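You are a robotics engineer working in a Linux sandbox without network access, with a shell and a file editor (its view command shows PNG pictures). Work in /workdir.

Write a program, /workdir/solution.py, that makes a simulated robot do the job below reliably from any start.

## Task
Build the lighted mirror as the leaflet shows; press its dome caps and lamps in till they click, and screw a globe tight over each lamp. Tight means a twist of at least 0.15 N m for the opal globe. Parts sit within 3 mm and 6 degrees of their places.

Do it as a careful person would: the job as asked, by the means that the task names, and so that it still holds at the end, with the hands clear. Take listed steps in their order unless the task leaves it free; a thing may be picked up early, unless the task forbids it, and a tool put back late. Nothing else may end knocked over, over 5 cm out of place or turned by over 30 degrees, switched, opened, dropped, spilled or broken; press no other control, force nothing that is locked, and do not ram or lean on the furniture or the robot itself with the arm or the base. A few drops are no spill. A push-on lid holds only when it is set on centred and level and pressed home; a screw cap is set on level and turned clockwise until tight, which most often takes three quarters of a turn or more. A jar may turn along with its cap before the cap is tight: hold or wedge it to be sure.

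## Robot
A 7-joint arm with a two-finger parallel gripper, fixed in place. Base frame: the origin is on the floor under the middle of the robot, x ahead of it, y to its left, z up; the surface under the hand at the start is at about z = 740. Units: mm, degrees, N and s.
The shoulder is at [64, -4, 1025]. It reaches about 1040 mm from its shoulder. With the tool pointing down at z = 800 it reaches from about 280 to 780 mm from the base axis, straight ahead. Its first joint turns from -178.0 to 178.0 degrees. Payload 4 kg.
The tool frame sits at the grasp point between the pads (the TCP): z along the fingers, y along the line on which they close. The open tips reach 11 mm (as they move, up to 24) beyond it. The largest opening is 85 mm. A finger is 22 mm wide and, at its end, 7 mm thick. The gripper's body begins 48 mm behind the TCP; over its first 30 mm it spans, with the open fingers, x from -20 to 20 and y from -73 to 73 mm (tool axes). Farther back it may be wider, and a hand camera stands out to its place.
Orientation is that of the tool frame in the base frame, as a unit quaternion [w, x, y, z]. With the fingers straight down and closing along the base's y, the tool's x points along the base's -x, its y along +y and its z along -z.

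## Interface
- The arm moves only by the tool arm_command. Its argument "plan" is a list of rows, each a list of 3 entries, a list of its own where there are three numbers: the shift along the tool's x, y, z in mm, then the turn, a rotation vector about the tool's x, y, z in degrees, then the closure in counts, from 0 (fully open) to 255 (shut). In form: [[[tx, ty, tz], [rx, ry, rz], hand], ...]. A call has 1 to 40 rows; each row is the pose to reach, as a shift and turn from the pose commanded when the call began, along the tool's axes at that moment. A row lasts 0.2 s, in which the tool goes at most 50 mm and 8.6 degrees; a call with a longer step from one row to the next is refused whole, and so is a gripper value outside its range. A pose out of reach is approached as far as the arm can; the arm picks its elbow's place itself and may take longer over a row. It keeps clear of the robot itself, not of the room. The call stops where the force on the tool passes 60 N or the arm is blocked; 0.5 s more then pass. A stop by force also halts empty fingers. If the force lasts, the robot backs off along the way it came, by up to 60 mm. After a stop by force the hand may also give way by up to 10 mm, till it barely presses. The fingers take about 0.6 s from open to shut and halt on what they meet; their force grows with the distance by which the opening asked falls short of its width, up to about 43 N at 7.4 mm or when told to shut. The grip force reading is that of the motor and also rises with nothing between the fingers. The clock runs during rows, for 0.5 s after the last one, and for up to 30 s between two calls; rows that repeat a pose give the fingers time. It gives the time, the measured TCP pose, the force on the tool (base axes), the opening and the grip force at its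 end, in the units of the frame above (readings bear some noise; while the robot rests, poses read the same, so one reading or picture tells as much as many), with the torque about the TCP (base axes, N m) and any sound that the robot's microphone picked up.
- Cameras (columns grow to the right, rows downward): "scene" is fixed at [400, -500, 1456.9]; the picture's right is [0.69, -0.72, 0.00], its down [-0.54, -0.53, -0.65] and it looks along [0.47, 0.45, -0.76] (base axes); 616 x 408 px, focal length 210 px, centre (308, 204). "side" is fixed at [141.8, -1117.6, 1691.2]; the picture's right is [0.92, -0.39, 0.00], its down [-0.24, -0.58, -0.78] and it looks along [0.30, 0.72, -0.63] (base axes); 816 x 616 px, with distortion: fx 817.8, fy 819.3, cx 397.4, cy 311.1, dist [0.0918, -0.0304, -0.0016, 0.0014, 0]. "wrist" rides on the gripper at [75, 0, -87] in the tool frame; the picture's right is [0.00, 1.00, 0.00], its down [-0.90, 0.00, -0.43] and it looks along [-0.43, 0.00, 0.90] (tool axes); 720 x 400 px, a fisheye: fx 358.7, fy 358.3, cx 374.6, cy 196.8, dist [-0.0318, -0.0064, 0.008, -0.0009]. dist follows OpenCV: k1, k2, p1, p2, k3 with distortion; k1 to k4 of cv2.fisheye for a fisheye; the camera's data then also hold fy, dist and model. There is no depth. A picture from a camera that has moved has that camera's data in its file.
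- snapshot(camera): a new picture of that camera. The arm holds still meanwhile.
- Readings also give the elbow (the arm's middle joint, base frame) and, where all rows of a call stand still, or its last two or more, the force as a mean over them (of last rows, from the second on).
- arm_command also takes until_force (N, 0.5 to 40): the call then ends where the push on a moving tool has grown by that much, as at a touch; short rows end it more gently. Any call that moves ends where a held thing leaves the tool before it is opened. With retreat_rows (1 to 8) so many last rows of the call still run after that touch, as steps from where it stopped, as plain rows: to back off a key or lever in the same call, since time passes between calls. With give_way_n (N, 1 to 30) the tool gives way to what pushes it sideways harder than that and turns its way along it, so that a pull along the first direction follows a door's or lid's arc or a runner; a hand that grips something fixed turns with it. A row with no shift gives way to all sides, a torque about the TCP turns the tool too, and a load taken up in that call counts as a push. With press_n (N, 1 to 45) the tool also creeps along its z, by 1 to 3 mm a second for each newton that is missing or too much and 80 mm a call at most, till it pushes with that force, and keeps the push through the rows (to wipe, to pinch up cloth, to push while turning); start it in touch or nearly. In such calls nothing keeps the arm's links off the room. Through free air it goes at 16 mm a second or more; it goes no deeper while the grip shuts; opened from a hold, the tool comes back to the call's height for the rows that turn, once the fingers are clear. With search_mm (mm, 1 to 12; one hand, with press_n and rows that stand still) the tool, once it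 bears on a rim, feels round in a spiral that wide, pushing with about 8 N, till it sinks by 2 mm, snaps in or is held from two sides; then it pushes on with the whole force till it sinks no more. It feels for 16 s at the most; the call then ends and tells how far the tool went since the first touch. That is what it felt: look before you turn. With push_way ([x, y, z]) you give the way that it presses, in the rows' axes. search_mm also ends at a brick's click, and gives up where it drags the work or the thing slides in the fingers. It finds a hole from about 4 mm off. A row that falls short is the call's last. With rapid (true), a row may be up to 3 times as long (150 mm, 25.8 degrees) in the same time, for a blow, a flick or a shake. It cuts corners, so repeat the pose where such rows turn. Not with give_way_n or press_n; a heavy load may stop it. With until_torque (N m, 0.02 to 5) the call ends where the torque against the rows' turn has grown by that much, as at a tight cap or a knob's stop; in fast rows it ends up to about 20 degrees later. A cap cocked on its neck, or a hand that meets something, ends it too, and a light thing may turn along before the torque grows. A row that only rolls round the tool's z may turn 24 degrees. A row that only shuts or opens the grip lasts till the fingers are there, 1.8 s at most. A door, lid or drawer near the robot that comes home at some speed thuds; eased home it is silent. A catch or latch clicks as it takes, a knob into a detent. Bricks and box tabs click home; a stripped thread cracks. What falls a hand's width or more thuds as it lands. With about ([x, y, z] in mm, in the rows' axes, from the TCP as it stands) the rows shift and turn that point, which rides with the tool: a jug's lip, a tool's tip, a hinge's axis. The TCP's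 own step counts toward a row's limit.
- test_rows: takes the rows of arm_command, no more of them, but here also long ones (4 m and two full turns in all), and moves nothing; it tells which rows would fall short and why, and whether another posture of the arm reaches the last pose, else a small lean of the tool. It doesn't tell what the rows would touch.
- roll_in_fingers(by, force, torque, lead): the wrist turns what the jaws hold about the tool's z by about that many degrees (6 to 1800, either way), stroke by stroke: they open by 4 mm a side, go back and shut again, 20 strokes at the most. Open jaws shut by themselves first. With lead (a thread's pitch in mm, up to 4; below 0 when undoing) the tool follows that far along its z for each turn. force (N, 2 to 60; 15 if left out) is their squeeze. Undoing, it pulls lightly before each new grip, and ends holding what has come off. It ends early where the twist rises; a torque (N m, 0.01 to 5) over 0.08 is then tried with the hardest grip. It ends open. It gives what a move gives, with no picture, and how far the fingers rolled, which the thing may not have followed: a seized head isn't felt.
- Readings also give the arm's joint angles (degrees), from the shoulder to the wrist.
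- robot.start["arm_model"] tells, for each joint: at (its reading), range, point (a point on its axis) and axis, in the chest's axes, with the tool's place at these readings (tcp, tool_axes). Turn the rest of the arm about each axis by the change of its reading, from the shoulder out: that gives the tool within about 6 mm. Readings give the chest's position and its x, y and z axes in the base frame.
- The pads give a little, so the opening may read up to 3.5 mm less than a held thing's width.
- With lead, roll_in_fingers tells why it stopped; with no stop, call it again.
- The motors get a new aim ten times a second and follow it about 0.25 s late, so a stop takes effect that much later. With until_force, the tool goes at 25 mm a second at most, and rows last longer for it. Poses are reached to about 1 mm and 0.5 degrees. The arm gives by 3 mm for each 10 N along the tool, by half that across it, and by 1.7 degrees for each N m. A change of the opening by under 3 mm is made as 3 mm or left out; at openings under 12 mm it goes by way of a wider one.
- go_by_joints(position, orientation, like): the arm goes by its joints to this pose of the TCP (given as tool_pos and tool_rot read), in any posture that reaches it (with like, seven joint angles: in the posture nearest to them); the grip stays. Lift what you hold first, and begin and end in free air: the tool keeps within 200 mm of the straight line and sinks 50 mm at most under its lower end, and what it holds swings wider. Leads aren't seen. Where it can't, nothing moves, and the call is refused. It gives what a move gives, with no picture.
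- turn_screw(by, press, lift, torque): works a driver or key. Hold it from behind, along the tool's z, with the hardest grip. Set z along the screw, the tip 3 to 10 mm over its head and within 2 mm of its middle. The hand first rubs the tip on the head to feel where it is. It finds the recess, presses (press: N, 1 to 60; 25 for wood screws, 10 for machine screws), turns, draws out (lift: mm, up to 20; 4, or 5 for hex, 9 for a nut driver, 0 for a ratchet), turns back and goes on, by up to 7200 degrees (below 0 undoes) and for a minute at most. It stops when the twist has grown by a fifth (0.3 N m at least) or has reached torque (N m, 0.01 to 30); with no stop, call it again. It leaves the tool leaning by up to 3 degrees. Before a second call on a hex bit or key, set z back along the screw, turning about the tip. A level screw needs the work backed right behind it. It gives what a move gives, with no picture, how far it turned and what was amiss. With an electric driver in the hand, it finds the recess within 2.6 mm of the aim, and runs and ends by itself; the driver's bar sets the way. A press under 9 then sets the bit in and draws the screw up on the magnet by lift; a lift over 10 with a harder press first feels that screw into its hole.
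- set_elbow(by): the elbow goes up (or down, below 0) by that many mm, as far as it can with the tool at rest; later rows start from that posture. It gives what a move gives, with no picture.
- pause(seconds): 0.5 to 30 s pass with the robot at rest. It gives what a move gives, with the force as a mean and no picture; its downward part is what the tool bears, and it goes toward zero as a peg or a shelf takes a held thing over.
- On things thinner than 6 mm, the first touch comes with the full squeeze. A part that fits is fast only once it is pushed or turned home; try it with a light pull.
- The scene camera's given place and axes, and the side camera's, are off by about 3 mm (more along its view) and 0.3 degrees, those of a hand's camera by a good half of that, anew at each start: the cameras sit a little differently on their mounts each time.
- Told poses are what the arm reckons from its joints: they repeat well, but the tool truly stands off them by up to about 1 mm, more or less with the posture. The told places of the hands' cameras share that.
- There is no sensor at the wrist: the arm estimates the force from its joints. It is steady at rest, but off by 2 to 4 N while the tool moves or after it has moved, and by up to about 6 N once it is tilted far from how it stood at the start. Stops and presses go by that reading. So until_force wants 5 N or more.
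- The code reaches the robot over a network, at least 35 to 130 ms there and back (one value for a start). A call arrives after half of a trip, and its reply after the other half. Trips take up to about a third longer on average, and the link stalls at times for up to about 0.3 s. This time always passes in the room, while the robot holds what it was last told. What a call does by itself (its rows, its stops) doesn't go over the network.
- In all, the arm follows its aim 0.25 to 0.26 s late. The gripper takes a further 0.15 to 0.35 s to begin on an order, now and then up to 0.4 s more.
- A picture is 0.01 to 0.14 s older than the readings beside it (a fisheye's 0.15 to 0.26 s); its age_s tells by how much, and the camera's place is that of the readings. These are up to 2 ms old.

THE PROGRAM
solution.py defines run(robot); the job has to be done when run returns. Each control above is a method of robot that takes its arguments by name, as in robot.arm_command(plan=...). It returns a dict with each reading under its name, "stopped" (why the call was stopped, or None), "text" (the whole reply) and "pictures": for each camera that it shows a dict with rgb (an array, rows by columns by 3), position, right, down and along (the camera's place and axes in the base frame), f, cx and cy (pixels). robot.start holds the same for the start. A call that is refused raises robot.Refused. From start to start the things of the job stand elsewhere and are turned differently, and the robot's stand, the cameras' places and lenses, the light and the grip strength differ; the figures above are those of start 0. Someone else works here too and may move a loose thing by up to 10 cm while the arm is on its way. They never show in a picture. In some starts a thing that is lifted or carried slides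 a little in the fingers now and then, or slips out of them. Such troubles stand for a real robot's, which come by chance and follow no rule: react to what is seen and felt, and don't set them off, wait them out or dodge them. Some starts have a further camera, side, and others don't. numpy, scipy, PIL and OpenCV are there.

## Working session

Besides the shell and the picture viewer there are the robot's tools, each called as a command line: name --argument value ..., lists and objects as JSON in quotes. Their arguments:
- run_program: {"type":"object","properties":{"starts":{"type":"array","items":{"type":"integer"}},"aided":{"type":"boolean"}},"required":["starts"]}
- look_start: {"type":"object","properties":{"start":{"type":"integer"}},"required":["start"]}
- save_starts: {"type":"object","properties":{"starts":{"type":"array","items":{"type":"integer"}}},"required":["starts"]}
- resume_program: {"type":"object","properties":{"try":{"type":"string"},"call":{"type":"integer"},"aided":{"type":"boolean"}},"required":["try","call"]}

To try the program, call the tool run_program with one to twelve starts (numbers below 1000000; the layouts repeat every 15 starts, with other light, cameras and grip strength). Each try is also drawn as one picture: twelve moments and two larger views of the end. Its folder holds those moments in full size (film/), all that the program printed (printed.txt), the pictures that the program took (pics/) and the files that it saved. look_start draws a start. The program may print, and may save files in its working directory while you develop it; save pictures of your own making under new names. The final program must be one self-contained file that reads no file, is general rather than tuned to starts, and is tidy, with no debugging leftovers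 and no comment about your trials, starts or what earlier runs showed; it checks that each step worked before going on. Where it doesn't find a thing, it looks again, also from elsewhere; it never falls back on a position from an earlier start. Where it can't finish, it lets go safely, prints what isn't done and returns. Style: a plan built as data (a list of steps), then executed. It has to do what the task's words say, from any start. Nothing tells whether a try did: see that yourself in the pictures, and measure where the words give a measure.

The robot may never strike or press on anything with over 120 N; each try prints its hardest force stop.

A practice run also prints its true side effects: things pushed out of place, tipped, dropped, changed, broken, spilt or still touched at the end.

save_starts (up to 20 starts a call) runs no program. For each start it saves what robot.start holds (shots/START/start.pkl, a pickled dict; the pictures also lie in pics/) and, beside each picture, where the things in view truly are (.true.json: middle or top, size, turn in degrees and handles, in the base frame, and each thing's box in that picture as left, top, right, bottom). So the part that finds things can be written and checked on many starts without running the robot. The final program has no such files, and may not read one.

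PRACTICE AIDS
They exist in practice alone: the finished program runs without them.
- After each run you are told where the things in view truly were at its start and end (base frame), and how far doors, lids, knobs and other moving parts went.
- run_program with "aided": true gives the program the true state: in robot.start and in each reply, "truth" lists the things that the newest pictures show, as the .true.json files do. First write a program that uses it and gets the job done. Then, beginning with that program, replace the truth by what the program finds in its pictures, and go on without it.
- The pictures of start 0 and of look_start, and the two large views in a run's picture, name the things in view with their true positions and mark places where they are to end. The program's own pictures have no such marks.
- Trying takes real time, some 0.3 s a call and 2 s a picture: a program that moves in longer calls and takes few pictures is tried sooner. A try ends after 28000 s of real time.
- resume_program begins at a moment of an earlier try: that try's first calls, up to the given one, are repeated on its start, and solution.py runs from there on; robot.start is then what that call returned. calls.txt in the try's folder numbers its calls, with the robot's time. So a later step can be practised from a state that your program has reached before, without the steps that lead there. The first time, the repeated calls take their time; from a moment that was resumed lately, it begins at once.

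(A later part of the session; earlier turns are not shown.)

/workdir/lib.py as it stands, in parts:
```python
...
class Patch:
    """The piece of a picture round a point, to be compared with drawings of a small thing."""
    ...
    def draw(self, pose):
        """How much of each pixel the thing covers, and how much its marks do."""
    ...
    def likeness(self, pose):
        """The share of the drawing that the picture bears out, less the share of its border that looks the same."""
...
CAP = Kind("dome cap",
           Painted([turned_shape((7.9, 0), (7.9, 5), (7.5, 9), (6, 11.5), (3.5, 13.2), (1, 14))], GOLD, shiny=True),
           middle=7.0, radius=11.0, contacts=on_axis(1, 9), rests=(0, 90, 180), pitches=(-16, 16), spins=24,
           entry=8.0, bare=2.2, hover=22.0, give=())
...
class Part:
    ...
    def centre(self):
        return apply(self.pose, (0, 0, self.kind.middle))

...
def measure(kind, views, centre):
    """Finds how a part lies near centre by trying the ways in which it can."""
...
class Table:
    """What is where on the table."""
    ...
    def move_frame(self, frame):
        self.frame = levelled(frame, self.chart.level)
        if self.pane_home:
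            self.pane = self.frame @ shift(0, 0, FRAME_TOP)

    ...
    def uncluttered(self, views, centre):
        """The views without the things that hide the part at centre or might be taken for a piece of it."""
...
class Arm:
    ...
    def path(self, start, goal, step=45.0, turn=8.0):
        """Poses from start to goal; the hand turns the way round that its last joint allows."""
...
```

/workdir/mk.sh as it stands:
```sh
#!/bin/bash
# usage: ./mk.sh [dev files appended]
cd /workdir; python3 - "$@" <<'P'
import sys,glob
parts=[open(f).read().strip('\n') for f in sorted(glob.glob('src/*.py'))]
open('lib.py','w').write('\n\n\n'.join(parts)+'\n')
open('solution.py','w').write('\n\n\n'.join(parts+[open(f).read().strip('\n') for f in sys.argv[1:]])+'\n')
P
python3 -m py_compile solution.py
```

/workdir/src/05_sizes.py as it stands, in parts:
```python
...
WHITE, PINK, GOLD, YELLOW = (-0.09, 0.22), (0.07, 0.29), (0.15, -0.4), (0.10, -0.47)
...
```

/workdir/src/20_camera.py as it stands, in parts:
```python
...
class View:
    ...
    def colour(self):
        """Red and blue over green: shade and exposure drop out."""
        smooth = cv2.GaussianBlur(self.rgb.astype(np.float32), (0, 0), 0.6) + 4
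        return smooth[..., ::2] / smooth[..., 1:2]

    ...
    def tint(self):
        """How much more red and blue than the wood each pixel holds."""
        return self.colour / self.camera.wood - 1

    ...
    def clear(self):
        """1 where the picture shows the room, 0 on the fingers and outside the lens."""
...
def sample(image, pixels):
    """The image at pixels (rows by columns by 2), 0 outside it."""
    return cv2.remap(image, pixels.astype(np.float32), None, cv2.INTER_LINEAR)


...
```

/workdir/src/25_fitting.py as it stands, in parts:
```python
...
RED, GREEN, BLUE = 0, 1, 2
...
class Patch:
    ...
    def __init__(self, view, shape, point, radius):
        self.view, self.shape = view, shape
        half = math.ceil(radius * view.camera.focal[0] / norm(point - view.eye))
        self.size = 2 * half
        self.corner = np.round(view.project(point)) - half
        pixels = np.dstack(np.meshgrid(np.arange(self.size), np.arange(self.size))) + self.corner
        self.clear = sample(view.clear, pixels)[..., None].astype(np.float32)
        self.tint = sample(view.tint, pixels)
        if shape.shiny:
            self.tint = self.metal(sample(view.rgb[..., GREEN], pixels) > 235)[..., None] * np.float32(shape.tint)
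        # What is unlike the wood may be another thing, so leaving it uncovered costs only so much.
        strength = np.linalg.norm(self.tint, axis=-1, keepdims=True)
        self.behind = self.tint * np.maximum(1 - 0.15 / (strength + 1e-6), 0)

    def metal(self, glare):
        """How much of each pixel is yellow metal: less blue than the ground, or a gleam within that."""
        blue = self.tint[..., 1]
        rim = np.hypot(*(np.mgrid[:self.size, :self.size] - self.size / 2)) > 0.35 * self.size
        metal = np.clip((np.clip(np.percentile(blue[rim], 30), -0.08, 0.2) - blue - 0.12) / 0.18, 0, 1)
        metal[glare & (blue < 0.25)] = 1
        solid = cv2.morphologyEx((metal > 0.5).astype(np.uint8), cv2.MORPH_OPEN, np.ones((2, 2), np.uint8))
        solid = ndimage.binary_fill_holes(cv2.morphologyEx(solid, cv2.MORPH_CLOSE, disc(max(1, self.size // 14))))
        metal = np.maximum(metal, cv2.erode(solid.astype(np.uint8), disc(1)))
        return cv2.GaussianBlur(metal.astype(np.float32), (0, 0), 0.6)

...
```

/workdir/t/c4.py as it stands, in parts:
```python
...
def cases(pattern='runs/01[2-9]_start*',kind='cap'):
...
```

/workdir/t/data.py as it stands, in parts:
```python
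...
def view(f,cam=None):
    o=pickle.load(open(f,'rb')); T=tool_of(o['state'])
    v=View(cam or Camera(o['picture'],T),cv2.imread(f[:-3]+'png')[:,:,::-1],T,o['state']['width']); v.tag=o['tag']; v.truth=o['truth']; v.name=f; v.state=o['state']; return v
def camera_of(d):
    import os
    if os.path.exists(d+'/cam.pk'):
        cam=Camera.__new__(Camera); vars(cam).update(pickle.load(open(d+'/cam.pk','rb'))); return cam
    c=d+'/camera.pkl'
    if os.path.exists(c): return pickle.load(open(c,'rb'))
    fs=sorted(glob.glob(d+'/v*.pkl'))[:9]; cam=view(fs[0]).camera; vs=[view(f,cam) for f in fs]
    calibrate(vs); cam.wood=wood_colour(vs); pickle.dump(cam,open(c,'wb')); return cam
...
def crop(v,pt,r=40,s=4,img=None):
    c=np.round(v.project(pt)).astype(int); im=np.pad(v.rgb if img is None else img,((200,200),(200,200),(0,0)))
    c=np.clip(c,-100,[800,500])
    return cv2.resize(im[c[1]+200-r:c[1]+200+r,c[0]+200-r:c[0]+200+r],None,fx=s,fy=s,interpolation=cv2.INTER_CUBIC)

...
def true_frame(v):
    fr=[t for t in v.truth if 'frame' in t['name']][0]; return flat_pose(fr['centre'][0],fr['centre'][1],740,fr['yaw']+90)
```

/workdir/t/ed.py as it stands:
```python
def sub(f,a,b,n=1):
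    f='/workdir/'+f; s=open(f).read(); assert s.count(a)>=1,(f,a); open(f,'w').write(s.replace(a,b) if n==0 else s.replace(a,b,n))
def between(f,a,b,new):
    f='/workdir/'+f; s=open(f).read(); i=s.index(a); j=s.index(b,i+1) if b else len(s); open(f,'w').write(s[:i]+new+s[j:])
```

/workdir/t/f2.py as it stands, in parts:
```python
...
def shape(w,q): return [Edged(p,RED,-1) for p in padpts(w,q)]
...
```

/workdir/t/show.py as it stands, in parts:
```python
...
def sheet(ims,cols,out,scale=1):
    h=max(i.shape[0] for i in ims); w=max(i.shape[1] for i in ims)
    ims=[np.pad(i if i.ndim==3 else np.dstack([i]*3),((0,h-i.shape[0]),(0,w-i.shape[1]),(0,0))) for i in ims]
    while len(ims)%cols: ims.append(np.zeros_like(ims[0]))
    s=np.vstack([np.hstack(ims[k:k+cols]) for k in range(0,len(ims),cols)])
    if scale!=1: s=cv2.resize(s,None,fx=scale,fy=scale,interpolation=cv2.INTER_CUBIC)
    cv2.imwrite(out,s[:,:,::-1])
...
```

```bash
cd /workdir && cat src/35_table.py; cat t/c10.py t/m3.py t/m5.py t/g1.py
```

```text
# ---------------------------------------------------------------- the table seen from above

def nearness(tints, tint, radius):
    """1 where tints are this tint, falling to 0 beyond radius."""
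    return np.clip(1.5 - np.linalg.norm(tints[..., :2] - np.float32(tint), axis=-1) / radius, 0, 1)


def whiteness(tints):
    return nearness(tints, WHITE, 0.12) * np.clip((tints[..., 2] - 0.55) / 0.2, 0, 1)


def woodness(tints):
    return nearness(tints, (0, 0), 0.1) * (tints[..., 2] > 0)


def spots_of(kind, chart, tints, region, count):
    """The cells of a chart at which its tints best show a lone spot of this kind's colour and size."""
    if kind is CAP:
        return chart.blobs(np.clip(-tints[..., 1] / 0.3, 0, 1) * region, 8, count)
    if kind is LAMP:
        return chart.blobs(cv2.morphologyEx(whiteness(tints), cv2.MORPH_CLOSE, disc(2)) * region, 9, count)
    return chart.blobs(whiteness(tints) * region, 20, count)


class Chart:
    """A grid laid on the table."""

    def __init__(self, origin, xs, ys, cell):
        self.origin, self.low, self.cell = origin, np.array([xs[0], ys[0]]), cell
        self.to_local = inverse(origin)
        self.level = origin[2, 3]
        xy = np.dstack(np.meshgrid(np.arange(*xs, cell), np.arange(*ys, cell), indexing="ij"))
        self.shape = xy.shape[:2]
        self.ground = apply(origin, np.dstack([xy, np.zeros(self.shape)]))

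    def cells(self, points):
        return (apply(self.to_local, points)[..., :2] - self.low) / self.cell

    def at(self, layer, points):
        cells = np.clip(np.rint(self.cells(points)).astype(int), 0, np.subtract(self.shape, 1))
        return layer[cells[..., 0], cells[..., 1]]

    def footprint(self, points, margin=0):
        mask = np.zeros(self.shape, np.uint8)
        corners = np.round(self.cells(points)[:, ::-1] * 16).astype(np.int32)
        cv2.fillConvexPoly(mask, cv2.convexHull(corners), 1, shift=4)
        return (cv2.dilate(mask, disc(round(margin / self.cell))) if margin else mask) > 0

    def mosaic(self, views, heights):
        """Tint and light at these heights over each cell, mostly from the steepest views; 0 where none shows it."""
        points = self.ground + UP * np.asarray(heights)[..., None]
        total, weights = 0, 0
        for view in views:
            pixels, rays = view.project(points), view.eye - points
            weight = np.maximum(rays[..., 2] / np.linalg.norm(rays, axis=-1), 0) ** 12 * sample(view.clear, pixels)
            total = total + sample(np.dstack([view.tint, view.light]), pixels) * weight[..., None]
            weights = weights + weight
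        return (total / np.where(weights > 1e-5, weights, np.inf)[..., None]).astype(np.float32)

    def find_box(self, inside, outside, half, yaws, band=20, rim=10):
        """The box best filled by one layer along its edge and by another round it: its pose and a score up to 1."""
        def mean(layer, kernel):
            return cv2.filter2D(layer.astype(np.float32), -1, kernel / kernel.sum(), borderType=cv2.BORDER_CONSTANT)

        reach = math.ceil((math.hypot(*half) + rim) / self.cell)
        x, y = np.mgrid[-reach:reach + 1, -reach:reach + 1] * self.cell
        found = []
        for yaw in yaws:
            cos, sin = math.cos(math.radians(yaw)), math.sin(math.radians(yaw))
            out = np.maximum(np.abs(x * cos + y * sin) - half[0], np.abs(y * cos - x * sin) - half[1])
            score = mean(inside, (out < 0) & (out > -band)) + mean(outside, (out > 0) & (out < rim)) - 1
            found.append((float(score.max()), yaw, np.unravel_index(score.argmax(), self.shape)))
        score, yaw, cell = max(found)
        return flat_pose(*self.ground[cell], bearing(self.origin[:3, 0]) + yaw), score

    def blobs(self, layer, radius, count):
        """The places where layer best shows a lone spot of this radius."""
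        inner = cv2.GaussianBlur(layer.astype(np.float32), (0, 0), 0.6 * radius / self.cell)
        score = inner - 0.7 * cv2.GaussianBlur(inner, (0, 0), 1.5 * radius / self.cell)
        peaks = np.argwhere((score >= cv2.dilate(score, disc(round(radius / self.cell)))) & (score > 0.08))
        return sorted(map(tuple, peaks), key=lambda cell: -score[cell])[:count]


def levelled(pose, z=None):
    return flat_pose(*pose[:2, 3], pose[2, 3] if z is None else z, bearing(pose[:3, 0]))


def nearest_views(views, point, count):
    return sorted((v for v in views if v.at(v.clear, [point])[0]), key=lambda v: norm(v.eye - point))[:count]


def spot_frame(views, shoulder):
    """Roughly where the frame lies, with x away from the robot; None if the pictures do not show it."""
    chart = Chart(shift(0, 0, TABLE_GUESS), (-100, 1100), (-900, 900), 4.0)
    pink = nearness(chart.mosaic(views, FRAME_TOP), PINK, 0.12)
    pose, score = chart.find_box(pink, 1 - pink, FRAME_HALF, range(-90, 90, 3), band=25, rim=14)
    if score < 0.45:
        return None
    return pose if np.dot(pose[:3, 0], pose[:3, 3] - shoulder) > 0 else pose @ rot_z(180)


class Table:
    """What is where on the table."""

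    def __init__(self, frame):
        self.chart = Chart(levelled(frame), (-420, 480), (-740, 740), 2.0)
        self.frame = frame
        self.pane = self.board = self.ribs = self.rack = self.leaflet = self.inland = None
        self.pane_home = False
        self.loose, self.seated = [], {}
        self.clutter = np.zeros(self.chart.shape, np.float32)

    # -- heights

    def heap(self, bodies):
        """A chart of the heights of convex bodies, each taken as high as its top."""
        heights = np.zeros(self.chart.shape, np.float32)
        for body in bodies:
            covered = self.chart.footprint(body)
            heights[covered] = np.maximum(heights[covered], body[:, 2].max() - self.chart.level)
        return heights

    def flat_things(self):
        things = [(self.frame, slab(FRAME_HALF, FRAME_TOP)), (self.pane, PANE_GLASS.points),
                  (self.board, BOARD_EDGE.points), (self.rack, BOARD_EDGE.points + (RACK_TO_TRAY, 0, 0))]
        return [apply(pose, points) for pose, points in things if pose is not None]

    def fittings(self):
        things = [(self.pane, PANE_BOSS), (self.rack, RACK_BODY.points),
                  (self.frame, box((-118, -102), (-24, 24), (40,)))]
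        things += [(self.frame, turned_shape((radius, top)) + (*at, 0))
                   for at in SOCKETS for radius, top in ((16.1, 24.2), (9.5, SOCKET_TOP))]
        things += [(self.ribs, slab(RIB_HALF, RIB_TOP) + (x, 0, 0)) for x in (-RIB_AT, RIB_AT)]
        things += [(self.rack, turned_shape((8.5, 14.5)) + (RACK_TO_TRAY + x, y, 0)) for x, y in PEGS]
        return [apply(pose, points) for pose, points in things if pose is not None]

    def floor(self):
        return self.heap(self.flat_things())

    def seated_parts(self):
        return [Part(kind, self.frame @ pose) for (kind, _), pose in self.seated.items()]

    def relief(self, but=None):
        """The heights of everything but one part."""
        parts = [body for part in self.loose + self.seated_parts() if part is not but for body in part.bulk]
        return Relief(self.chart, np.maximum(self.heap(self.flat_things() + self.fittings() + parts), self.clutter))

    def grounded(self, part):
        """The part's pose with a small error in height taken out, so that it rests on what is under it."""
        gap = (part.points[:, 2] - self.chart.level - self.chart.at(self.floor(), part.points)).min()
        return raised(part.pose, -np.clip(gap, -2, 4) if gap < 7 else -1)

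    def move_frame(self, frame):
        self.frame = levelled(frame, self.chart.level)
        if self.pane_home:
            self.pane = self.frame @ shift(0, 0, FRAME_TOP)

    def leaflet_bodies(self):
        """Points on the leaflet's foot plate and on the sheet that leans back from its front."""
        if self.leaflet is None:
            return []
        depth, width = LEAFLET_HALF
        across, front = np.linspace(-width, width, 9), self.leaflet @ shift(-depth, 0, 0)
        return [apply(front, box(np.linspace(0, 2 * depth, 9), across, (0,))),
                apply(front @ rot_y(LEAFLET_LEAN), box((0,), across, np.linspace(0, LEAFLET_LENGTH, 9)))]

    # -- reading the pictures

    def fit_frame(self, views, held=()):
        """The frame's pose in these pictures, and the share of its outline that fits."""
        covers = [part.points for part in self.seated_parts()] + list(held)
        pieces = [FRAME_BODY] + FRAME_RINGS + ([] if self.pane_home else [FRAME_PANEL])
        slack = np.array([4, 4, 2, 0.3, 0.3, 2])
        return fit_edges([view.without(covers) for view in views], pieces, self.frame, slack, (8, 4, 2, 2))

    def read(self, views, wanted):
        """Finds everything anew in pictures of the whole table; wanted tells how many parts of each kind lie loose."""
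        chart = self.chart
        wood, high = woodness(chart.mosaic(views, 0)), chart.mosaic(views, 20)
        top = self.find_top(wood)
        self.read_frame(views, high)
        free = top & ~chart.footprint(apply(self.frame, slab(FRAME_HALF, 0)), 2)
        if self.leaflet is None:
            pose, score = chart.find_box((1 - wood) * free, wood, (50, LEAFLET_HALF[1]), range(-12, 13), band=50)
            self.leaflet = pose @ shift(LEAFLET_HALF[0] - 50, 0, 0) if score > 0.3 else None
        views = [view.without(self.leaflet_bodies()) for view in views]
        stand = self.leaflet_heights()
        self.read_pane_and_rack(views, high, top & (stand == 0))
        floor = self.floor()
        near = chart.mosaic(views, floor + 7)
        cloth = self.cloth_heights(views, top & (near[..., 0] < CLOTH_RED))
        walls = ndimage.maximum_filter1d(top, 61, axis=0, origin=-30) == 0     # none on the robot's side
        self.inland = cv2.erode(top.astype(np.uint8), disc(35)) > 0
        self.clutter = np.maximum.reduce([stand, cloth, 600.0 * walls]).astype(np.float32)
        free = (cv2.erode(top.astype(np.uint8), disc(8)) > 0) & (near[..., 2] > 0) & (stand == 0) & (cloth < 20)
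        covers = self.fittings() + ([] if self.pane_home else [apply(self.pane, PANE_GLASS.points)])
        free &= cv2.dilate(self.heap(covers), disc(1)) < 17
        self.read_parts(views, wanted, floor, free, near)
        free &= cv2.dilate(cloth, disc(6)) == 0
        for part in self.loose:
            free &= ~chart.footprint(part.points, 10)
        odd = free & (cv2.dilate(floor, disc(4)) < 12) & (nearness(near, (0, 0), 0.16) < 0.3)
        odd = cv2.morphologyEx(odd.astype(np.uint8), cv2.MORPH_OPEN, disc(2))
        self.clutter = np.maximum(self.clutter, odd * (floor + 22))

    @staticmethod
    def find_top(wood):
        labels, _ = ndimage.label(cv2.morphologyEx((wood > 0.5).astype(np.uint8), cv2.MORPH_OPEN, disc(4)))
        sizes = np.bincount(labels.ravel())
        cells = np.argwhere((labels > 0) & (sizes[labels] > 0.15 * sizes[1:].max()))
        return cv2.fillConvexPoly(np.zeros(wood.shape, np.uint8), cv2.convexHull(cells[:, ::-1].copy()), 1) > 0

    def cloth_heights(self, views, blue):
        """How high the cloth can be: a point is on it only where no picture shows the wood behind it."""
        heights = np.zeros(self.chart.shape, np.float32)
        cells = np.argwhere(cv2.morphologyEx(blue.astype(np.uint8), cv2.MORPH_OPEN, disc(2)))
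        if len(cells):
            area = tuple(slice(low, high + 1) for low, high in zip(cells.min(0), cells.max(0)))
            wood = [view.clear * (view.tint[..., 0] > CLOTH_RED / 2).astype(np.float32) for view in views]
            for level in range(5, 50, 5):
                points = self.chart.ground[area] + level * UP
                hidden = [sample(layer, view.project(points)) < 0.5 for view, layer in zip(views, wood)]
                heights[area][blue[area] & np.all(hidden, 0)] = level + 3
        return cv2.morphologyEx(heights, cv2.MORPH_OPEN, disc(1))

    def leaflet_heights(self):
        if self.leaflet is None:
            return np.zeros(self.chart.shape)
        x, y, _ = np.moveaxis(apply(inverse(self.leaflet), self.chart.ground), -1, 0)
        lean = math.radians(LEAFLET_LEAN)
        heights = np.clip((x + LEAFLET_HALF[0]) / math.tan(lean) + 5, 5, LEAFLET_LENGTH * math.cos(lean) + 5)
        return heights * ((np.abs(x) < LEAFLET_HALF[0] + 2) & (np.abs(y) < LEAFLET_HALF[1]))

    def read_frame(self, views, tints):
        pink = nearness(tints, PINK, 0.12)
        rough, score = self.chart.find_box(pink, 1 - pink, FRAME_HALF, range(-40, 41, 2), band=25)
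        if score < 0.4:
            raise Trouble("the frame is not in sight")
        near = nearest_views(views, rough[:3, 3], 3)
        switch = box((-110,), (-16, -12, 12, 16), (FRAME_TOP,))
        self.frame = min((rough, rough @ rot_z(180)),
                         key=lambda pose: np.mean([v.at(v.rgb[..., RED], apply(pose, switch)) for v in near]))
        self.move_frame(self.fit_frame(near)[0])

    def read_pane_and_rack(self, views, tints, region):
        chart = self.chart
        if not self.pane_home:
            plain = np.maximum(woodness(tints), nearness(tints, PINK, 0.07))
            grey = (1 - plain) * (tints[..., 0] > CLOTH_RED) * region
            rough, score = chart.find_box(grey, plain, PANE_HALF, range(-90, 90, 3), band=40)
            if score < 0.4:
                raise Trouble("the pane is not in sight")
            self.pane = self.fit_pane(nearest_views(views, rough[:3, 3], 3), raised(rough, RIB_TOP), 8)[0]
        if self.ribs is None:
            self.ribs = levelled(self.pane, chart.level)
            near = nearest_views(views, self.pane[:3, 3], 2)
            guesses = [self.ribs @ shift(x, y, 0) for x in (-16, 0, 16) for y in range(-48, 49, 16)]
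            pose, fit = max((fit_edges(near, [BOARD_EDGE], guess, np.array([9, 9, 0.3, 0.05, 0.05, 3]), (9, 4, 2))
                             for guess in guesses), key=lambda result: result[1])
            self.board = levelled(pose, chart.level) if fit > 0.3 else None
        rough, score = chart.find_box(whiteness(tints) * region, woodness(tints), RACK_HALF, range(-30, 31, 2))
        if score > 0.35:
            pose, _ = fit_edges(nearest_views(views, rough[:3, 3], 3),
                                [RACK_BODY, Edged(BOARD_EDGE.points + (RACK_TO_TRAY, 0, 0), RED, 1)], rough,
                                np.array([4, 4, 0.5, 0.05, 0.05, 2]), (5, 3, 2))
            self.rack = levelled(pose, chart.level)

    @staticmethod
    def fit_pane(views, guess, slack=5.0):
        """The pane's pose and the share of its outline that fits. Height and tilt change only on good evidence."""
        (flat, flat_fit), (free, free_fit) = (
            fit_edges(views, [PANE_GLASS], guess, np.array([slack, slack, dz, tilt, tilt, 3]), (14, 8, 4, 2, 2))
            for dz, tilt in ((0.02, 0.01), (slack, 2)))
        return (free, free_fit) if free_fit > flat_fit + 0.2 else (flat, flat_fit)

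    def read_parts(self, views, wanted, floor, free, near):
        """Tries where parts were last seen and the spots in each kind's colour, and keeps what looks most like them."""
        chart, before, self.loose = self.chart, self.loose, []
        glass = chart.footprint(apply(self.pane, PANE_GLASS.points))
        for kind, tints in ((GLOBE, chart.mosaic(views, floor + 24)), (LAMP, near), (CAP, near)):
            relief, found = self.relief(), []
            for part in self.loose + self.seated_parts():
                free = free & ~chart.footprint(part.points, 4)
            cells = [cell for region, more in ((free & ~glass, 8), (free & glass, 3))
                     for cell in spots_of(kind, chart, tints, region, wanted[kind] + more)]
            centres = [part.centre for part in before if part.kind is kind and part.likeness > 0.7]
            centres += [chart.ground[cell] + UP * (floor[cell] + (24 if kind is GLOBE else 7)) for cell in cells]
            if kind is GLOBE:
                centres += [apply(self.frame, (*at, SOCKET_TOP + 24)) for at in SOCKETS
                            if (LAMP, at) in self.seated and (GLOBE, at) not in self.seated]
            for centre in centres:
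                sure = [part for part in found if part.likeness > 0.75]
                seeing = nearest_views([v for v in views if relief.shows(v.eye, centre + 7 * UP)], centre, 3)
                if len(seeing) < 2 or len(sure) >= wanted[kind] or any(norm(p.centre - centre) < 7 for p in sure):
                    continue
                part = measure(kind, self.uncluttered(seeing, centre), centre)
                if part.likeness > 0.35 and norm(part.centre - centre) < kind.radius and not self.taken(part):
                    found.append(part)
                    found = [p for p in found if not any(p.overlaps(q) and p.likeness < q.likeness for q in found)]
            self.loose += sorted(found, key=lambda part: -part.likeness)[:wanted[kind]]

    def taken(self, seen, but=None):
        """Whether another part is known to be where this one is seen."""
        seated = [part for part in self.seated_parts() if part.kind is seen.kind or part.kind is GLOBE]
        return any(seen.overlaps(other) for other in self.loose + seated if other is not but)

    def measure_again(self, part, views):
        """The part as close pictures show it; where it fits badly, the spots of its colour near by are tried too."""
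        views = self.uncluttered(views, part.centre)
        found = [measure(part.kind, views, part.centre)]
        if found[0].likeness < 0.8:
            chart = Chart(shift(*part.centre), (-50, 50), (-50, 50), 2.0)
            cells = spots_of(part.kind, chart, chart.mosaic(views, 0), 1, 2)
            found += [measure(part.kind, views, chart.ground[cell]) for cell in cells]
        return max(found, key=lambda seen: seen.likeness - self.taken(seen, but=part))

    def uncluttered(self, views, centre):
        """The views without the things that hide the part at centre or might be taken for a piece of it."""
        bodies = self.leaflet_bodies() + [part.points for part in self.loose + self.seated_parts()
                                          if part.kind is GLOBE and norm(part.centre - centre) > 22]
        if self.rack is not None:
            bodies.append(apply(self.rack, dotted([RACK_BODY.points], 12)))
        views = [view.without(bodies) for view in views]
        for view in views:
            view.clear[ndimage.binary_dilation(view.tint[..., 0] < CLOTH_RED, iterations=2)] = 0
        if self.pane is not None and np.all(np.abs(apply(inverse(self.pane), centre)[:2]) < PANE_HALF):
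            views = [view.on_mirror(apply(self.pane, PANE_GLASS.points)) for view in views]
        return views


class Relief:
    """The heights of things on the table, to keep the hand clear of them."""

    def __init__(self, chart, heights):
        self.chart, self.heights = chart, heights + np.float32(chart.level)
        self.grown = {0: self.heights}

    def at(self, points, margin=0):
        """The height of the highest thing within margin of each point."""
        cells = round(margin / self.chart.cell)
        if cells not in self.grown:
            self.grown[cells] = cv2.dilate(self.heights, disc(cells))
        return self.chart.at(self.grown[cells], points)

    def shows(self, eye, point):
        """Whether nothing stands between the eye and a small thing."""
        ray = point + (eye - point) * np.linspace(0.03, 1, 80)[:, None]
        return bool(np.all(ray[:, 2] > self.at(ray) - 3))

    def lack(self, poses, points, margin):
        """By how much each pose would have to rise for these points of it to clear everything."""
        placed = np.einsum("nij,kj->nki", poses[:, :3, :3], points) + poses[:, None, :3, 3]
        return (self.at(placed, margin) - placed[..., 2]).max(1)

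    def hand_lack(self, poses, width, margin):
        tips, rest = hand_points(round(width))
        return np.maximum(self.lack(poses, tips, margin), self.lack(poses, rest, margin + 4) + 3)
from t.c4 import *
import time
for d,fs,c,x in cases():
    vs=[view(f,camera_of(d)) for f in fs[:2]]; T=Table(true_frame(vs[0]) if any('frame' in t['name'] for t in vs[0].truth) else np.eye(4)); 
    if x['centre'][2]>765: T.pane_home=True; T.frame=flat_pose(596,-106,740,0); T.chart.level=740; T.move_frame(T.frame)
    t=time.time(); p=measure(CAP,T.uncluttered(vs,c),c); e=p.centre-x['centre']
    if abs(p.tilt-x['tilt'])>10 or x['tilt']>20 or p.likeness<.85 or norm(e[:2])>1.8 or c[2]>765: print(d[-7:],fs[0][-8:],x['tilt'],round(p.tilt),round(p.likeness,2),e.round(1),round(bearing(p.pose[:3,2])-x['yaw']),'%.1fs'%(time.time()-t))
from t.data import *
import time
def chart_image(T,views):
    ch=T.chart; P=ch.ground+UP*(T.floor()+5)[...,None]; acc=0;W=1e-9
    for v in views:
        px=v.project(P); d=v.eye-P; w=np.maximum(d[...,2]/np.linalg.norm(d,axis=2),0)**20*sample(v.clear,px)
        acc=acc+sample(v.rgb,px)*w[...,None]; W=W+w
    im=np.clip(acc/W[...,None]*1.3,0,255).astype(np.uint8); h=T.relief().heights-ch.level
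    im=cv2.resize(im,None,fx=2,fy=2,interpolation=cv2.INTER_CUBIC); H=cv2.resize(h,None,fx=2,fy=2,interpolation=cv2.INTER_NEAREST)
    e=(cv2.dilate(H,np.ones((2,2)))-cv2.erode(H,np.ones((2,2))))>5; im[e]=(255,0,0)
    im=np.ascontiguousarray(im[::-1,::-1])
    for p in T.loose:
        c=ch.cells(p.centre)*2; cv2.putText(im,'%s %.2f t%d'%(p.kind.name.split()[1][0],p.likeness,p.tilt),(int(im.shape[1]-c[1])+10,int(im.shape[0]-c[0])),0,.45,(0,255,0))
    return im
def read(d):
    import os
    vs=views(d,'survey')[:9]; t=time.time()
    F=spot_frame(views(d,'first')[:1] or vs[:3],np.array([60,0,1025])); T=Table(F); T.read(vs,{CAP:4,LAMP:6,GLOBE:6}); 
    return T,vs,time.time()-t
if __name__=='__main__':
    ims=[]
    for d in sys.argv[1:]:
        T,vs,t=read('runs/'+d); print(d,'%.1f s'%t,[sum(p.kind is k for p in T.loose) for k in(CAP,LAMP,GLOBE)]); I=inverse(T.frame)
        for n in('pane','board','rack','leaflet'):
            p=getattr(T,n); print('  ',n,None if p is None else ((I@p)[:3,3].round(1),turn_of(I@p).round(1)),end='')
        print(); truth=[t for v in vs for t in v.truth or []]
        if truth:
          for p in T.loose:
            t=min(truth,key=lambda t:norm(t['centre']-p.centre)); 
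            print('  ',p.kind.name[-5:],apply(I,p.centre).round(),'%.2f tilt %d'%(p.likeness,p.tilt),(p.centre-t['centre']).round(1) if norm(p.centre-t['centre'])<15 else '',t['tilt'], round(wrap(bearing(-p.pose[:3,2])-t['yaw'])) if p.kind is LAMP else '')
        ims.append(chart_image(T,vs))
    sheet(ims,1,'v/a.png')
# later survey offline: RUN survey_index x y z
from t.m3 import *
import lib
def state(d,k,ncap=4,nlamp=5):
    T,vs,t=read(d); T.pane_home=True; T.move_frame(T.frame)
    for at in PINS[:ncap]: T.seated[CAP,at]=flat_pose(*at,SEAT_HEIGHT,0)
    for at in SOCKETS[:nlamp]: T.seated[LAMP,at]=flat_pose(*at,SEAT_HEIGHT,90)
    return T,views(d,'survey')[9*k:9*k+9]
if __name__=='__main__':
  ims=[]
  for a in sys.argv[1:]:
    d,k,*pt=a.split(','); d='runs/'+d; pt=np.array(pt,float); T,vs=state(d,int(k))
    m0=lib.measure; s0=lib.spots_of
    def m(kind,views,c):
        r=m0(kind,views,c)
        if kind is LAMP: print('  measure',c.round(),len(views),'->',r.centre.round(),round(r.likeness,2))
        return r
    def s(kind,chart,tints,region,count):
        r=s0(kind,chart,tints,region,count)
        if kind is LAMP:
            print('spots',[chart.ground[c][:2].round().tolist() for c in r]); i,j=np.round(chart.cells(pt)).astype(int)
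            w=cv2.morphologyEx(whiteness(tints), cv2.MORPH_CLOSE, disc(2))
            ims.append(cv2.resize((np.dstack([w,w*region,region*.3])[i-40:i+40,j-40:j+40]*255).astype(np.uint8),None,fx=4,fy=4,interpolation=0))
        return r
    lib.measure=m; lib.spots_of=s
    T.read(vs,{CAP:0,LAMP:1,GLOBE:6}); lib.measure=m0; lib.spots_of=s0
    im=chart_image(T,vs); c=T.chart.cells(pt)*2; r,cc=int(im.shape[0]-c[0]),int(im.shape[1]-c[1]); ims.append(cv2.resize(im[r-80:r+80,cc-80:cc+80][::-1,::-1].copy(),None,fx=2,fy=2))
  sheet(ims,4,'v/a.png')
from t.m3 import *
import types
def fake_arm(d):
    st=pickle.load(open('shots/0/start.pkl','rb')); a=Arm(types.SimpleNamespace(start=st)); a.camera=camera_of(d); return a
def describe(g,T):
    if g.tool is None: return 'NONE'
    p=math.degrees(math.asin(g.tool[2,0])); h=wrap(bearing(g.tool[:3,1])+90-bearing(T.frame[:3,0]))
    return 'cost %.2f head %d pitch %d open %.0f w %.1f sq %d alpha %d ready %d part-in-tool %s drop %.1f'%(g.cost,h,p,g.opening,g.hold.width,g.hold.square,g.hold.pitch,g.hold.ready,apply(g.hold.pose,(0,0,g.hold.kind.middle)).round(1),g.hold.drop(g.hold.best_rest(p)[1]))
if __name__=='__main__':
  for d in sys.argv[1:]:
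    d='runs/'+d; T,vs,t=read(d); a=fake_arm(d); P=Planner(a,T); T.pane_home=True; T.move_frame(T.frame); I=inverse(T.frame)
    for p in T.loose: p.pose=T.grounded(p)
    for p in list(T.loose):
        t=time.time(); r=T.relief(p); g=P.grasp(p,r); t1=time.time()-t
        t=time.time(); v=P.viewpoints(p.centre,r); t2=time.time()-t
        print(p.kind.name[-5:],apply(I,p.centre).round(),'t%d'%p.tilt,describe(g,T),'%.1fs %.1fs'%(t1,t2))
        if g.tool is not None:
            if g.hold.ready: s=P.seating(g.hold,r); print('      seat',s.cost,s.place)
            else:
                a.aim=g.tool; t=time.time(); s=P.resting_place(g.hold,True,p.centre); print('      rest %.2f'%s.cost,apply(I,s.tool[:3,3]).round(),describe(P.grasp(Part(p.kind,s.tool@s.hold.pose),r),T),'%.1fs'%(time.time()-t))
```

```bash
cd /workdir && cat t/dev.py t/devjob.py t/short.py t/lg.sh t/data.py; ls t runs
```

```text
import pickle, time
np.set_printoptions(precision=2,suppress=True,linewidth=200)
LOG=open('log.txt','w',buffering=1)
def log(*a): print(*a,file=LOG)
class Spy:
    """logs the calls and keeps the pictures"""
    def __init__(s,robot): s.r=robot; s.start=robot.start; s.Refused=robot.Refused; s.n=0; s.last=robot.start; s.t0=time.time(); s.tag=''; s.truth=robot.start.get('truth')
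    def __getattr__(s,name):
        def f(**k):
            s.n+=1; t=time.time()
            try: o=getattr(s.r,name)(**k)
            except s.Refused as e: s.n-=1; log('REFUSED',name,e); raise
            if name=='snapshot':
                p=dict(o['pictures'][k['camera']]); rgb=p.pop('rgb')
                cv2.imwrite('v%04d.png'%s.n,np.ascontiguousarray(rgb[:,:,::-1]))
                pickle.dump(dict(picture=p,truth=o.get('truth'),tag=s.tag,state={a:b for a,b in s.last.items() if a not in('pictures','truth')}),open('v%04d.pkl'%s.n,'wb'))
                s.truth=o.get('truth'); log('#%d snap %s'%(s.n,s.tag))
            elif name=='test_rows':
                if 'short' in o['text']: log('!!! #%d test'%s.n,o['text'])
            elif 'tool_pos' in o:
                s.last=o
                std=('time','tool_pos','tool_rot','force','wrist_torque','width','gripper_force','joint angles','elbow','chest','joints allow','mean force')
                extra=[l.replace("the force on the tool changed by as much as was asked; the commanded pose now lies on the row's line, as far along as the tool got",'TOUCH') for l in o['text'].split('\n') if not l.startswith(std)]
                log('#%d'%s.n,name[:4],len(k.get('plan',[])),{a:b for a,b in k.items() if a not in('plan','position','orientation','like','push_way')} or '','t',o['time'],'r%.0f'%(time.time()-s.t0),o['tool_pos'],'F',o['force'],'Tz',o['wrist_torque'][2],'w',o['width'],'j',[round(j) for j in o['joint angles']],*extra)
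            return o
        return f
CAM=shift(75.2,0,-87.5)@np.array([[0,-.9024,-.4309,0],[1,0,0,0],[0,-.4309,.9024,0],[0,0,0,1]])
def aimed(pt,dist,heading,pitch):
    R=hand_turn(heading,pitch); c=R@CAM
    return shift(*(np.array(pt,float)-dist*c[:3,2]-c[:3,3]))@R
import traceback,inspect as _insp
_run=run
B=None
def loc(p): return apply(inverse(B.table.frame),p).round(1)
def truth_near(c,name=''):
    ts=[t for t in (B.arm.robot.truth or []) if name in t['name']]
    if not ts: return ''
    t=min(ts,key=lambda t:norm(t['centre']-c)); return 'dTRUE %s tilt %s yaw %s'%((c-t['centre']).round(1),t['tilt'],t['yaw'])
def hook(owner,name,after=None,before=None):
    f=getattr(owner,name) if owner is not None else globals()[name]
    static=owner is not None and isinstance(_insp.getattr_static(owner,name),staticmethod)
    def g(*a,**k):
        if before: before(*a,**k)
        r=f(*a,**k)
        if after: after(r,*a,**k)
        return r
    if owner is None: globals()[name]=g
    else: setattr(owner,name,staticmethod(g) if static else g)
def _init(r,s,robot):
    global B; B=s
def dpart(p): return '%s %s tilt %.1f like %.2f %s'%(p.kind.name,loc(p.centre),p.tilt,p.likeness,truth_near(p.centre,p.kind.name))
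def dhold(h): return 'hold %s alpha %.1f skew %.1f roll %.1f'%(apply(h.pose,(0,0,h.kind.middle)).round(2),h.pitch,math.degrees(math.asin(h.pose[1,2])),wrap(math.degrees(math.atan2(h.pose[1,0],h.pose[1,1])),180))
def dtool(t): return 'at %s head %d pitch %d'%(loc(t[:3,3]),wrap(bearing(t[:3,1])+90-bearing(B.table.frame[:3,0])),math.degrees(math.asin(t[2,0])))
def _read(r,T,views,wanted):
    log('= table',T.frame[:3,3].round(1),[(k.name,sum(p.kind is k for p in T.loose),n) for k,n in wanted.items()],[n for n in('pane','board','rack','leaflet') if getattr(T,n) is None],'mount',B.arm.camera.mount[:3,3].round(2),'weak',[(p.kind.name,loc(p.centre),round(p.likeness,2)) for p in T.loose if p.likeness<.7])
    pickle.dump(dict(vars(B.arm.camera)),open('cam.pk','wb'))
def tag(t):
    def f(s,*a,**k): s.arm.robot.tag=t
    return f
hook(Builder,'__init__',_init)
hook(Table,'read',_read)
hook(Builder,'find_frame',None,tag('first')); hook(Builder,'survey',None,tag('survey'))
hook(Builder,'inspect',lambda r,s,p:(log('= inspected',dpart(p)),tag('hover')(s)),lambda s,p:tag('part %s %d %d %d'%(p.kind.name.split()[1],*p.centre))(s))
def held_truth(s):
    h=s.hold; T=s.arm.pose; c=apply(T@h.pose,(0,0,{CAP:7,LAMP:16,GLOBE:23}.get(h.kind,11)))
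    ts=[t for t in (s.arm.robot.truth or []) if (h.kind.name if h.kind else 'pane') in t['name']]
    if not ts: return
    t=min(ts,key=lambda t:norm(t['centre']-c))
    if norm(t['centre']-c)<30: log('= truth-hold in tool axes',((t['centre']-c)@T[:3,:3]).round(1),'tilt %s (mine %.1f) yaw %s (mine %.1f)'%(t['tilt'],angle_between((T@h.pose)[:3,2],UP),t['yaw'],bearing((T@h.pose)[:3,0])))
def _look(r,a):
    if B.hold is not None:
        held_truth(B)
        if B.hold.kind: pickle.dump((B.hold.kind.name,B.hold.pose,B.hold.width),open('h%04d.pk'%(a.robot.n),'wb'))
hook(Arm,'look',_look)
hook(Builder,'look_at_hold',lambda r,s:log('= held',dhold(s.hold)),lambda s:tag('held')(s))
hook(None,'refine',lambda r,v,p,side,slack:log('= refine',dpart(r),'moved',(r.centre-p.centre).round(1)))
def _grasp(r,s,part,relief,to_use=True):
    if _insp.stack()[2].function=='take': log('= grasp %.2f'%r.cost,r.tool is not None and '%s open %d %s %s'%(dtool(r.tool),r.opening,dhold(r.hold),r.hold.ready))
hook(Planner,'grasp',_grasp)
hook(Planner,'resting_place',lambda r,*a:log('= rest %.2f'%r.cost,dtool(r.tool)))
hook(Table,'fit_frame',lambda r,T,*a,**k:log('= frame fit %.2f'%r[1],(inverse(T.frame)@r[0])[:3,3].round(2),turn_of(inverse(T.frame)@r[0]).round(2),truth_near(r[0][:3,3],'frame')))
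hook(Table,'fit_pane',lambda r,v,g,*a,**k:log('= pane fit %.2f'%r[1],(inverse(g)@r[0])[:3,3].round(2),turn_of(inverse(g)@r[0]).round(2),truth_near(r[0][:3,3],'pane')))
hook(Builder,'present',lambda r,s:log('= present',r[0][1],dtool(r[2])))
hook(Arm,'lower',lambda r,s,g,*a,**k:log('= lowered %.1f'%r,(s.pose[:2,3]-g[:2,3]).round(1)))
hook(Builder,'twist',lambda r,*a:log('= twist %.0f'%r))
hook(Builder,'carry_out',None,lambda s,a,k:log('=== STEP',a.__name__,k and k.name,'call',s.arm.robot.n))
def _trouble(s,*a):
    Exception.__init__(s,*a); log('!!! TROUBLE',*a)
Trouble.__init__=_trouble
def run(robot):
    robot=Spy(robot)
    try: _run(robot)
    except Exception: log(traceback.format_exc()); raise
PLAN[:]=[PLAN[0],PLAN[1],PLAN[5],PLAN[11]]
ATTEMPTS=2
#!/bin/bash
# t/lg.sh RUN from to : log lines between calls
awk -v a=${2:-0} -v b=${3:-99999} '/^#/{n=substr($1,2)+0} n>=a && n<=b' /workdir/runs/$1/log.txt | grep -v '^#[0-9]* snap ' | sed -e 's/ Tz [-0-9.]*//;s/, /,/g;s/ arm_//;s/  */ /g;s/stopped: //' -e "s/'until_force'/uf/" | cut -c1-${W:-210}
import sys,glob,pickle,cv2,numpy as np
sys.path.insert(0,'/workdir'); sys.path.insert(0,'/workdir/t')
from lib import *
from show import sheet
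np.set_printoptions(precision=2,suppress=True,linewidth=200)
def tool_of(st):
    w,x,y,z=st['tool_rot']; p=shift(*st['tool_pos']); p[:3,:3]=Rotation.from_quat([x,y,z,w]).as_matrix(); return p
def view(f,cam=None):
    o=pickle.load(open(f,'rb')); T=tool_of(o['state'])
    v=View(cam or Camera(o['picture'],T),cv2.imread(f[:-3]+'png')[:,:,::-1],T,o['state']['width']); v.tag=o['tag']; v.truth=o['truth']; v.name=f; v.state=o['state']; return v
def camera_of(d):
    import os
    if os.path.exists(d+'/cam.pk'):
        cam=Camera.__new__(Camera); vars(cam).update(pickle.load(open(d+'/cam.pk','rb'))); return cam
    c=d+'/camera.pkl'
    if os.path.exists(c): return pickle.load(open(c,'rb'))
    fs=sorted(glob.glob(d+'/v*.pkl'))[:9]; cam=view(fs[0]).camera; vs=[view(f,cam) for f in fs]
    calibrate(vs); cam.wood=wood_colour(vs); pickle.dump(cam,open(c,'wb')); return cam
def views(d,tag=None):
    cam=camera_of(d)
    return [view(f,cam) for f in sorted(glob.glob(d+'/v*.pkl')) if tag is None or pickle.load(open(f,'rb'))['tag'].startswith(tag)]
def crop(v,pt,r=40,s=4,img=None):
    c=np.round(v.project(pt)).astype(int); im=np.pad(v.rgb if img is None else img,((200,200),(200,200),(0,0)))
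    c=np.clip(c,-100,[800,500])
    return cv2.resize(im[c[1]+200-r:c[1]+200+r,c[0]+200-r:c[0]+200+r],None,fx=s,fy=s,interpolation=cv2.INTER_CUBIC)

def overlay(v,pts,s=2,col=(0,255,0),im=None):
    if im is None: im=cv2.resize(v.rgb,None,fx=s,fy=s,interpolation=cv2.INTER_CUBIC)
    for p in pts: cv2.circle(im,tuple(np.round(((p+.5)*s-.5)*16).astype(int)),12,col,-1,cv2.LINE_AA,4)
    return im
def true_frame(v):
    fr=[t for t in v.truth if 'frame' in t['name']][0]; return flat_pose(fr['centre'][0],fr['centre'][1],740,fr['yaw']+90)
runs:
002_start0
003_start0
004_start0
005_start0
006_start0
007_start1
007_start4
007_start5
007_start7
008_start14
008_start5
008_start7
009_start0
010_start3
011_start0
011_start3
012_start0
012_start3
013_start0
013_start12
013_start3
013_start6
013_start8
013_start9
014_start0
015_start0
015_start1
015_start12
015_start14
015_start2
015_start3
015_start4
015_start5
015_start6
015_start7
015_start9

t:
a.py
b.py
base.py
c1.py
c10.py
c2.py
c3.py
c4.py
c5.py
c6.py
c7.py
c8.py
c9.py
cam.py
data.py
dev.py
devjob.py
e1.py
e2.py
e3.py
e4.py
e5.py
ed.py
f1.py
f2.py
f3.py
f4.py
g1.py
h1.py
k1.py
k2.py
lg.sh
m1.py
m2.py
m3.py
m4.py
m5.py
o1.py
p1.py
p2.py
p3.py
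s1.py
s2.py
shapefit.py
short.py
show.py
w1.py
x1.py
z.py
```

```bash
cd /workdir && ./mk.sh && cat t/c4.py | head -30 && cat > t/c11.py <<'E'
from t.c4 import *
ims=[]
for d,fs,c,x in cases():
    if x['centre'][2]<765: continue
    vs=[view(f,camera_of(d)) for f in fs[:2]]; 
    F=true_frame(vs[0]); T=Table(F); T.pane_home=True; T.move_frame(F)
    us=T.uncluttered(vs,c); print([u.mirror for u in us],c,x['centre'],x['tilt'],x['yaw'])
    p=measure(CAP,us,c); print(p.centre.round(1),round(p.tilt),p.likeness)
    for u in us:
        P=Patch(u,CAP.look,c,CAP.radius+12); print('  ',P.likeness(p.pose))
        a=crop(u,c,P.size//2,1); k=240/a.shape[0]
        ims+= [cv2.resize(a,(240,240),interpolation=cv2.INTER_CUBIC), cv2.resize((np.dstack([P.tint[...,1]/GOLD[1],P.draw(p.pose)[0][...,0],P.clear[...,0]*.3])*255).clip(0,255).astype(np.uint8),(240,240),interpolation=0)]
sheet(ims,4,'v/a.png')
E
python3 -m t.c11
```

```text
# all cap inspections with truth -> cache
from t.data import *
import os
def cases(pattern='runs/01[2-9]_start*',kind='cap'):
    out=[]
    for d in sorted(glob.glob(pattern)):
        if not os.path.exists(d+'/cam.pk'): continue
        fs=sorted(glob.glob(d+'/v*.pkl')); tags=[pickle.load(open(f,'rb')) for f in fs]
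        i=0
        while i<len(fs)-1:
            t=tags[i]['tag']
            if t.startswith('part '+kind) and tags[i+1]['tag']==t:
                c=np.array(t.split()[2:],float); ts=[x for x in (tags[i+1]['truth'] or []) if kind in x['name']]
                if ts:
                    x=min(ts,key=lambda x:norm(x['centre']-c))
                    if norm(x['centre']-c)<14: out.append((d,fs[i:i+2]+([fs[i+2]] if i+2<len(fs) and tags[i+2]['tag']=='hover' else []),c,x))
                i+=2
            else: i+=1
    return out
if __name__=='__main__':
    C=cases(); print(len(C),[ (c[0][-7:],c[3]['tilt']) for c in C if c[3]['tilt']>20]); ims=[]
    for d,fs,c,x in [c for c in C if c[3]['tilt']>20][:6]+[c for c in C if c[3]['tilt']<20][5::12][:2]:
        cam=camera_of(d)
        for f in (fs+fs[-1:])[:3]:
            v=view(f,cam); im=cv2.resize(crop(v,np.array(x['centre'],float),int(16*360/norm(v.eye-c)),1),(200,200),interpolation=cv2.INTER_CUBIC); im=np.clip(im*(150/np.percentile(im,70)),0,255).astype(np.uint8)
            cv2.putText(im,'%s t%d'%(d[-7:],x['tilt']),(3,12),0,.45,(255,0,0)); ims.append(im)
    sheet(ims,6,'v/a.png')
[np.float64(766.0), np.float64(766.0)] [ 650. -128.  769.] [649.0, -129.0, 773.0] 0 24.0
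[ 649.8 -130.3  768.3] 0 0.4493217174103215
   0.7150898371701291
   0.18355359765051396
[np.float64(766.0), np.float64(766.0)] [ 649. -129.  771.] [649.0, -129.0, 773.0] 0 24.0
[ 649.7 -130.8  768.4] 0 0.44987013842491086
   0.7143299425033172
   0.18541033434650456
[np.float64(766.0), np.float64(766.0)] [ 650. -128.  770.] [649.0, -129.0, 773.0] 0 24.0
[ 649.9 -130.9  768.6] 0 0.4518907736662729
   0.7095919448860626
   0.19418960244648317
```

View /workdir/v/a.png

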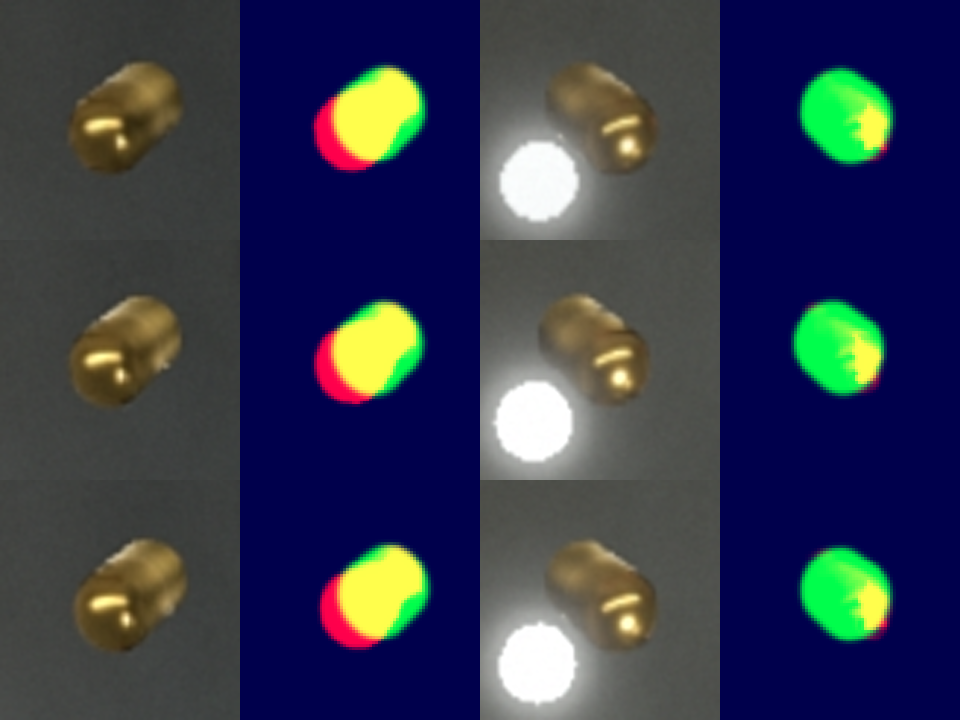

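```bash
cd /workdir && python3 - <<'E'
import sys; sys.path.insert(0,'t')
from ed import *
f='src/25_fitting.py'
sub(f,"""            self.tint = self.metal(sample(view.rgb[..., GREEN], pixels) > 235)[..., None] * np.float32(shape.tint)
""","""            blue = sample(view.colour[..., 1], pixels) / view.camera.wood[1] - 1
            self.tint = self.metal(blue, sample(view.rgb[..., GREEN], pixels) > 235)[..., None] * np.float32(shape.tint)
""")
sub(f,'''    def metal(self, glare):
        """How much of each pixel is yellow metal: less blue than the ground, or a gleam within that."""
        blue = self.tint[..., 1]
''','''    def metal(self, blue, glare):
        """How much of each pixel is yellow metal: less blue than the ground, or a gleam within that."""
''')
E
./mk.sh && python3 -m t.c11 && python3 -m t.c10
```

```text
[np.float64(766.0), np.float64(766.0)] [ 650. -128.  769.] [649.0, -129.0, 773.0] 0 24.0
[ 650.5 -130.3  770. ] 0 0.7478074555685633
   0.8264712364998898
   0.6691436746372368
[np.float64(766.0), np.float64(766.0)] [ 649. -129.  771.] [649.0, -129.0, 773.0] 0 24.0
[ 650.3 -130.8  770.1] 0 0.7536659920785864
   0.8284801990462368
   0.6788517851109359
[np.float64(766.0), np.float64(766.0)] [ 650. -128.  770.] [649.0, -129.0, 773.0] 0 24.0
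[ 650.5 -131.   770. ] 0 0.7458617169957895
   0.8218633540372672
   0.6698600799543118
_start0 0128.pkl 0 0 0.83 [-2.3 -0.8  2.5] 104 0.5s
_start1 0109.pkl 0 0 0.75 [ 1.5 -1.3 -3. ] -24 0.6s
_start1 0280.pkl 0 0 0.75 [ 1.3 -1.8 -2.9] -24 0.5s
_start1 0548.pkl 0 0 0.75 [ 1.5 -2.  -3. ] -24 0.5s
start12 0158.pkl 90 90 1.0 [ 0.8 -0.2  0.8] 95 0.5s
start12 0215.pkl 90 90 1.0 [ 0.4 -0.6  0.4] 90 0.4s
start12 0269.pkl 90 90 1.0 [ 0.4 -0.6  0.3] 95 0.4s
_start3 0086.pkl 0 0 1.0 [0.9 1.6 0.5] -96 0.4s
_start3 0108.pkl 0 0 1.0 [0.5 1.8 1.6] 27 0.4s
_start7 0109.pkl 180 180 1.0 [-0.5 -0.1 -0.5] 167 0.5s
_start7 0134.pkl 90 90 0.99 [-0.6  0.2  0.1] -89 0.5s
_start7 0189.pkl 90 90 1.0 [-0.5 -0.4  0.6] -90 0.5s
```

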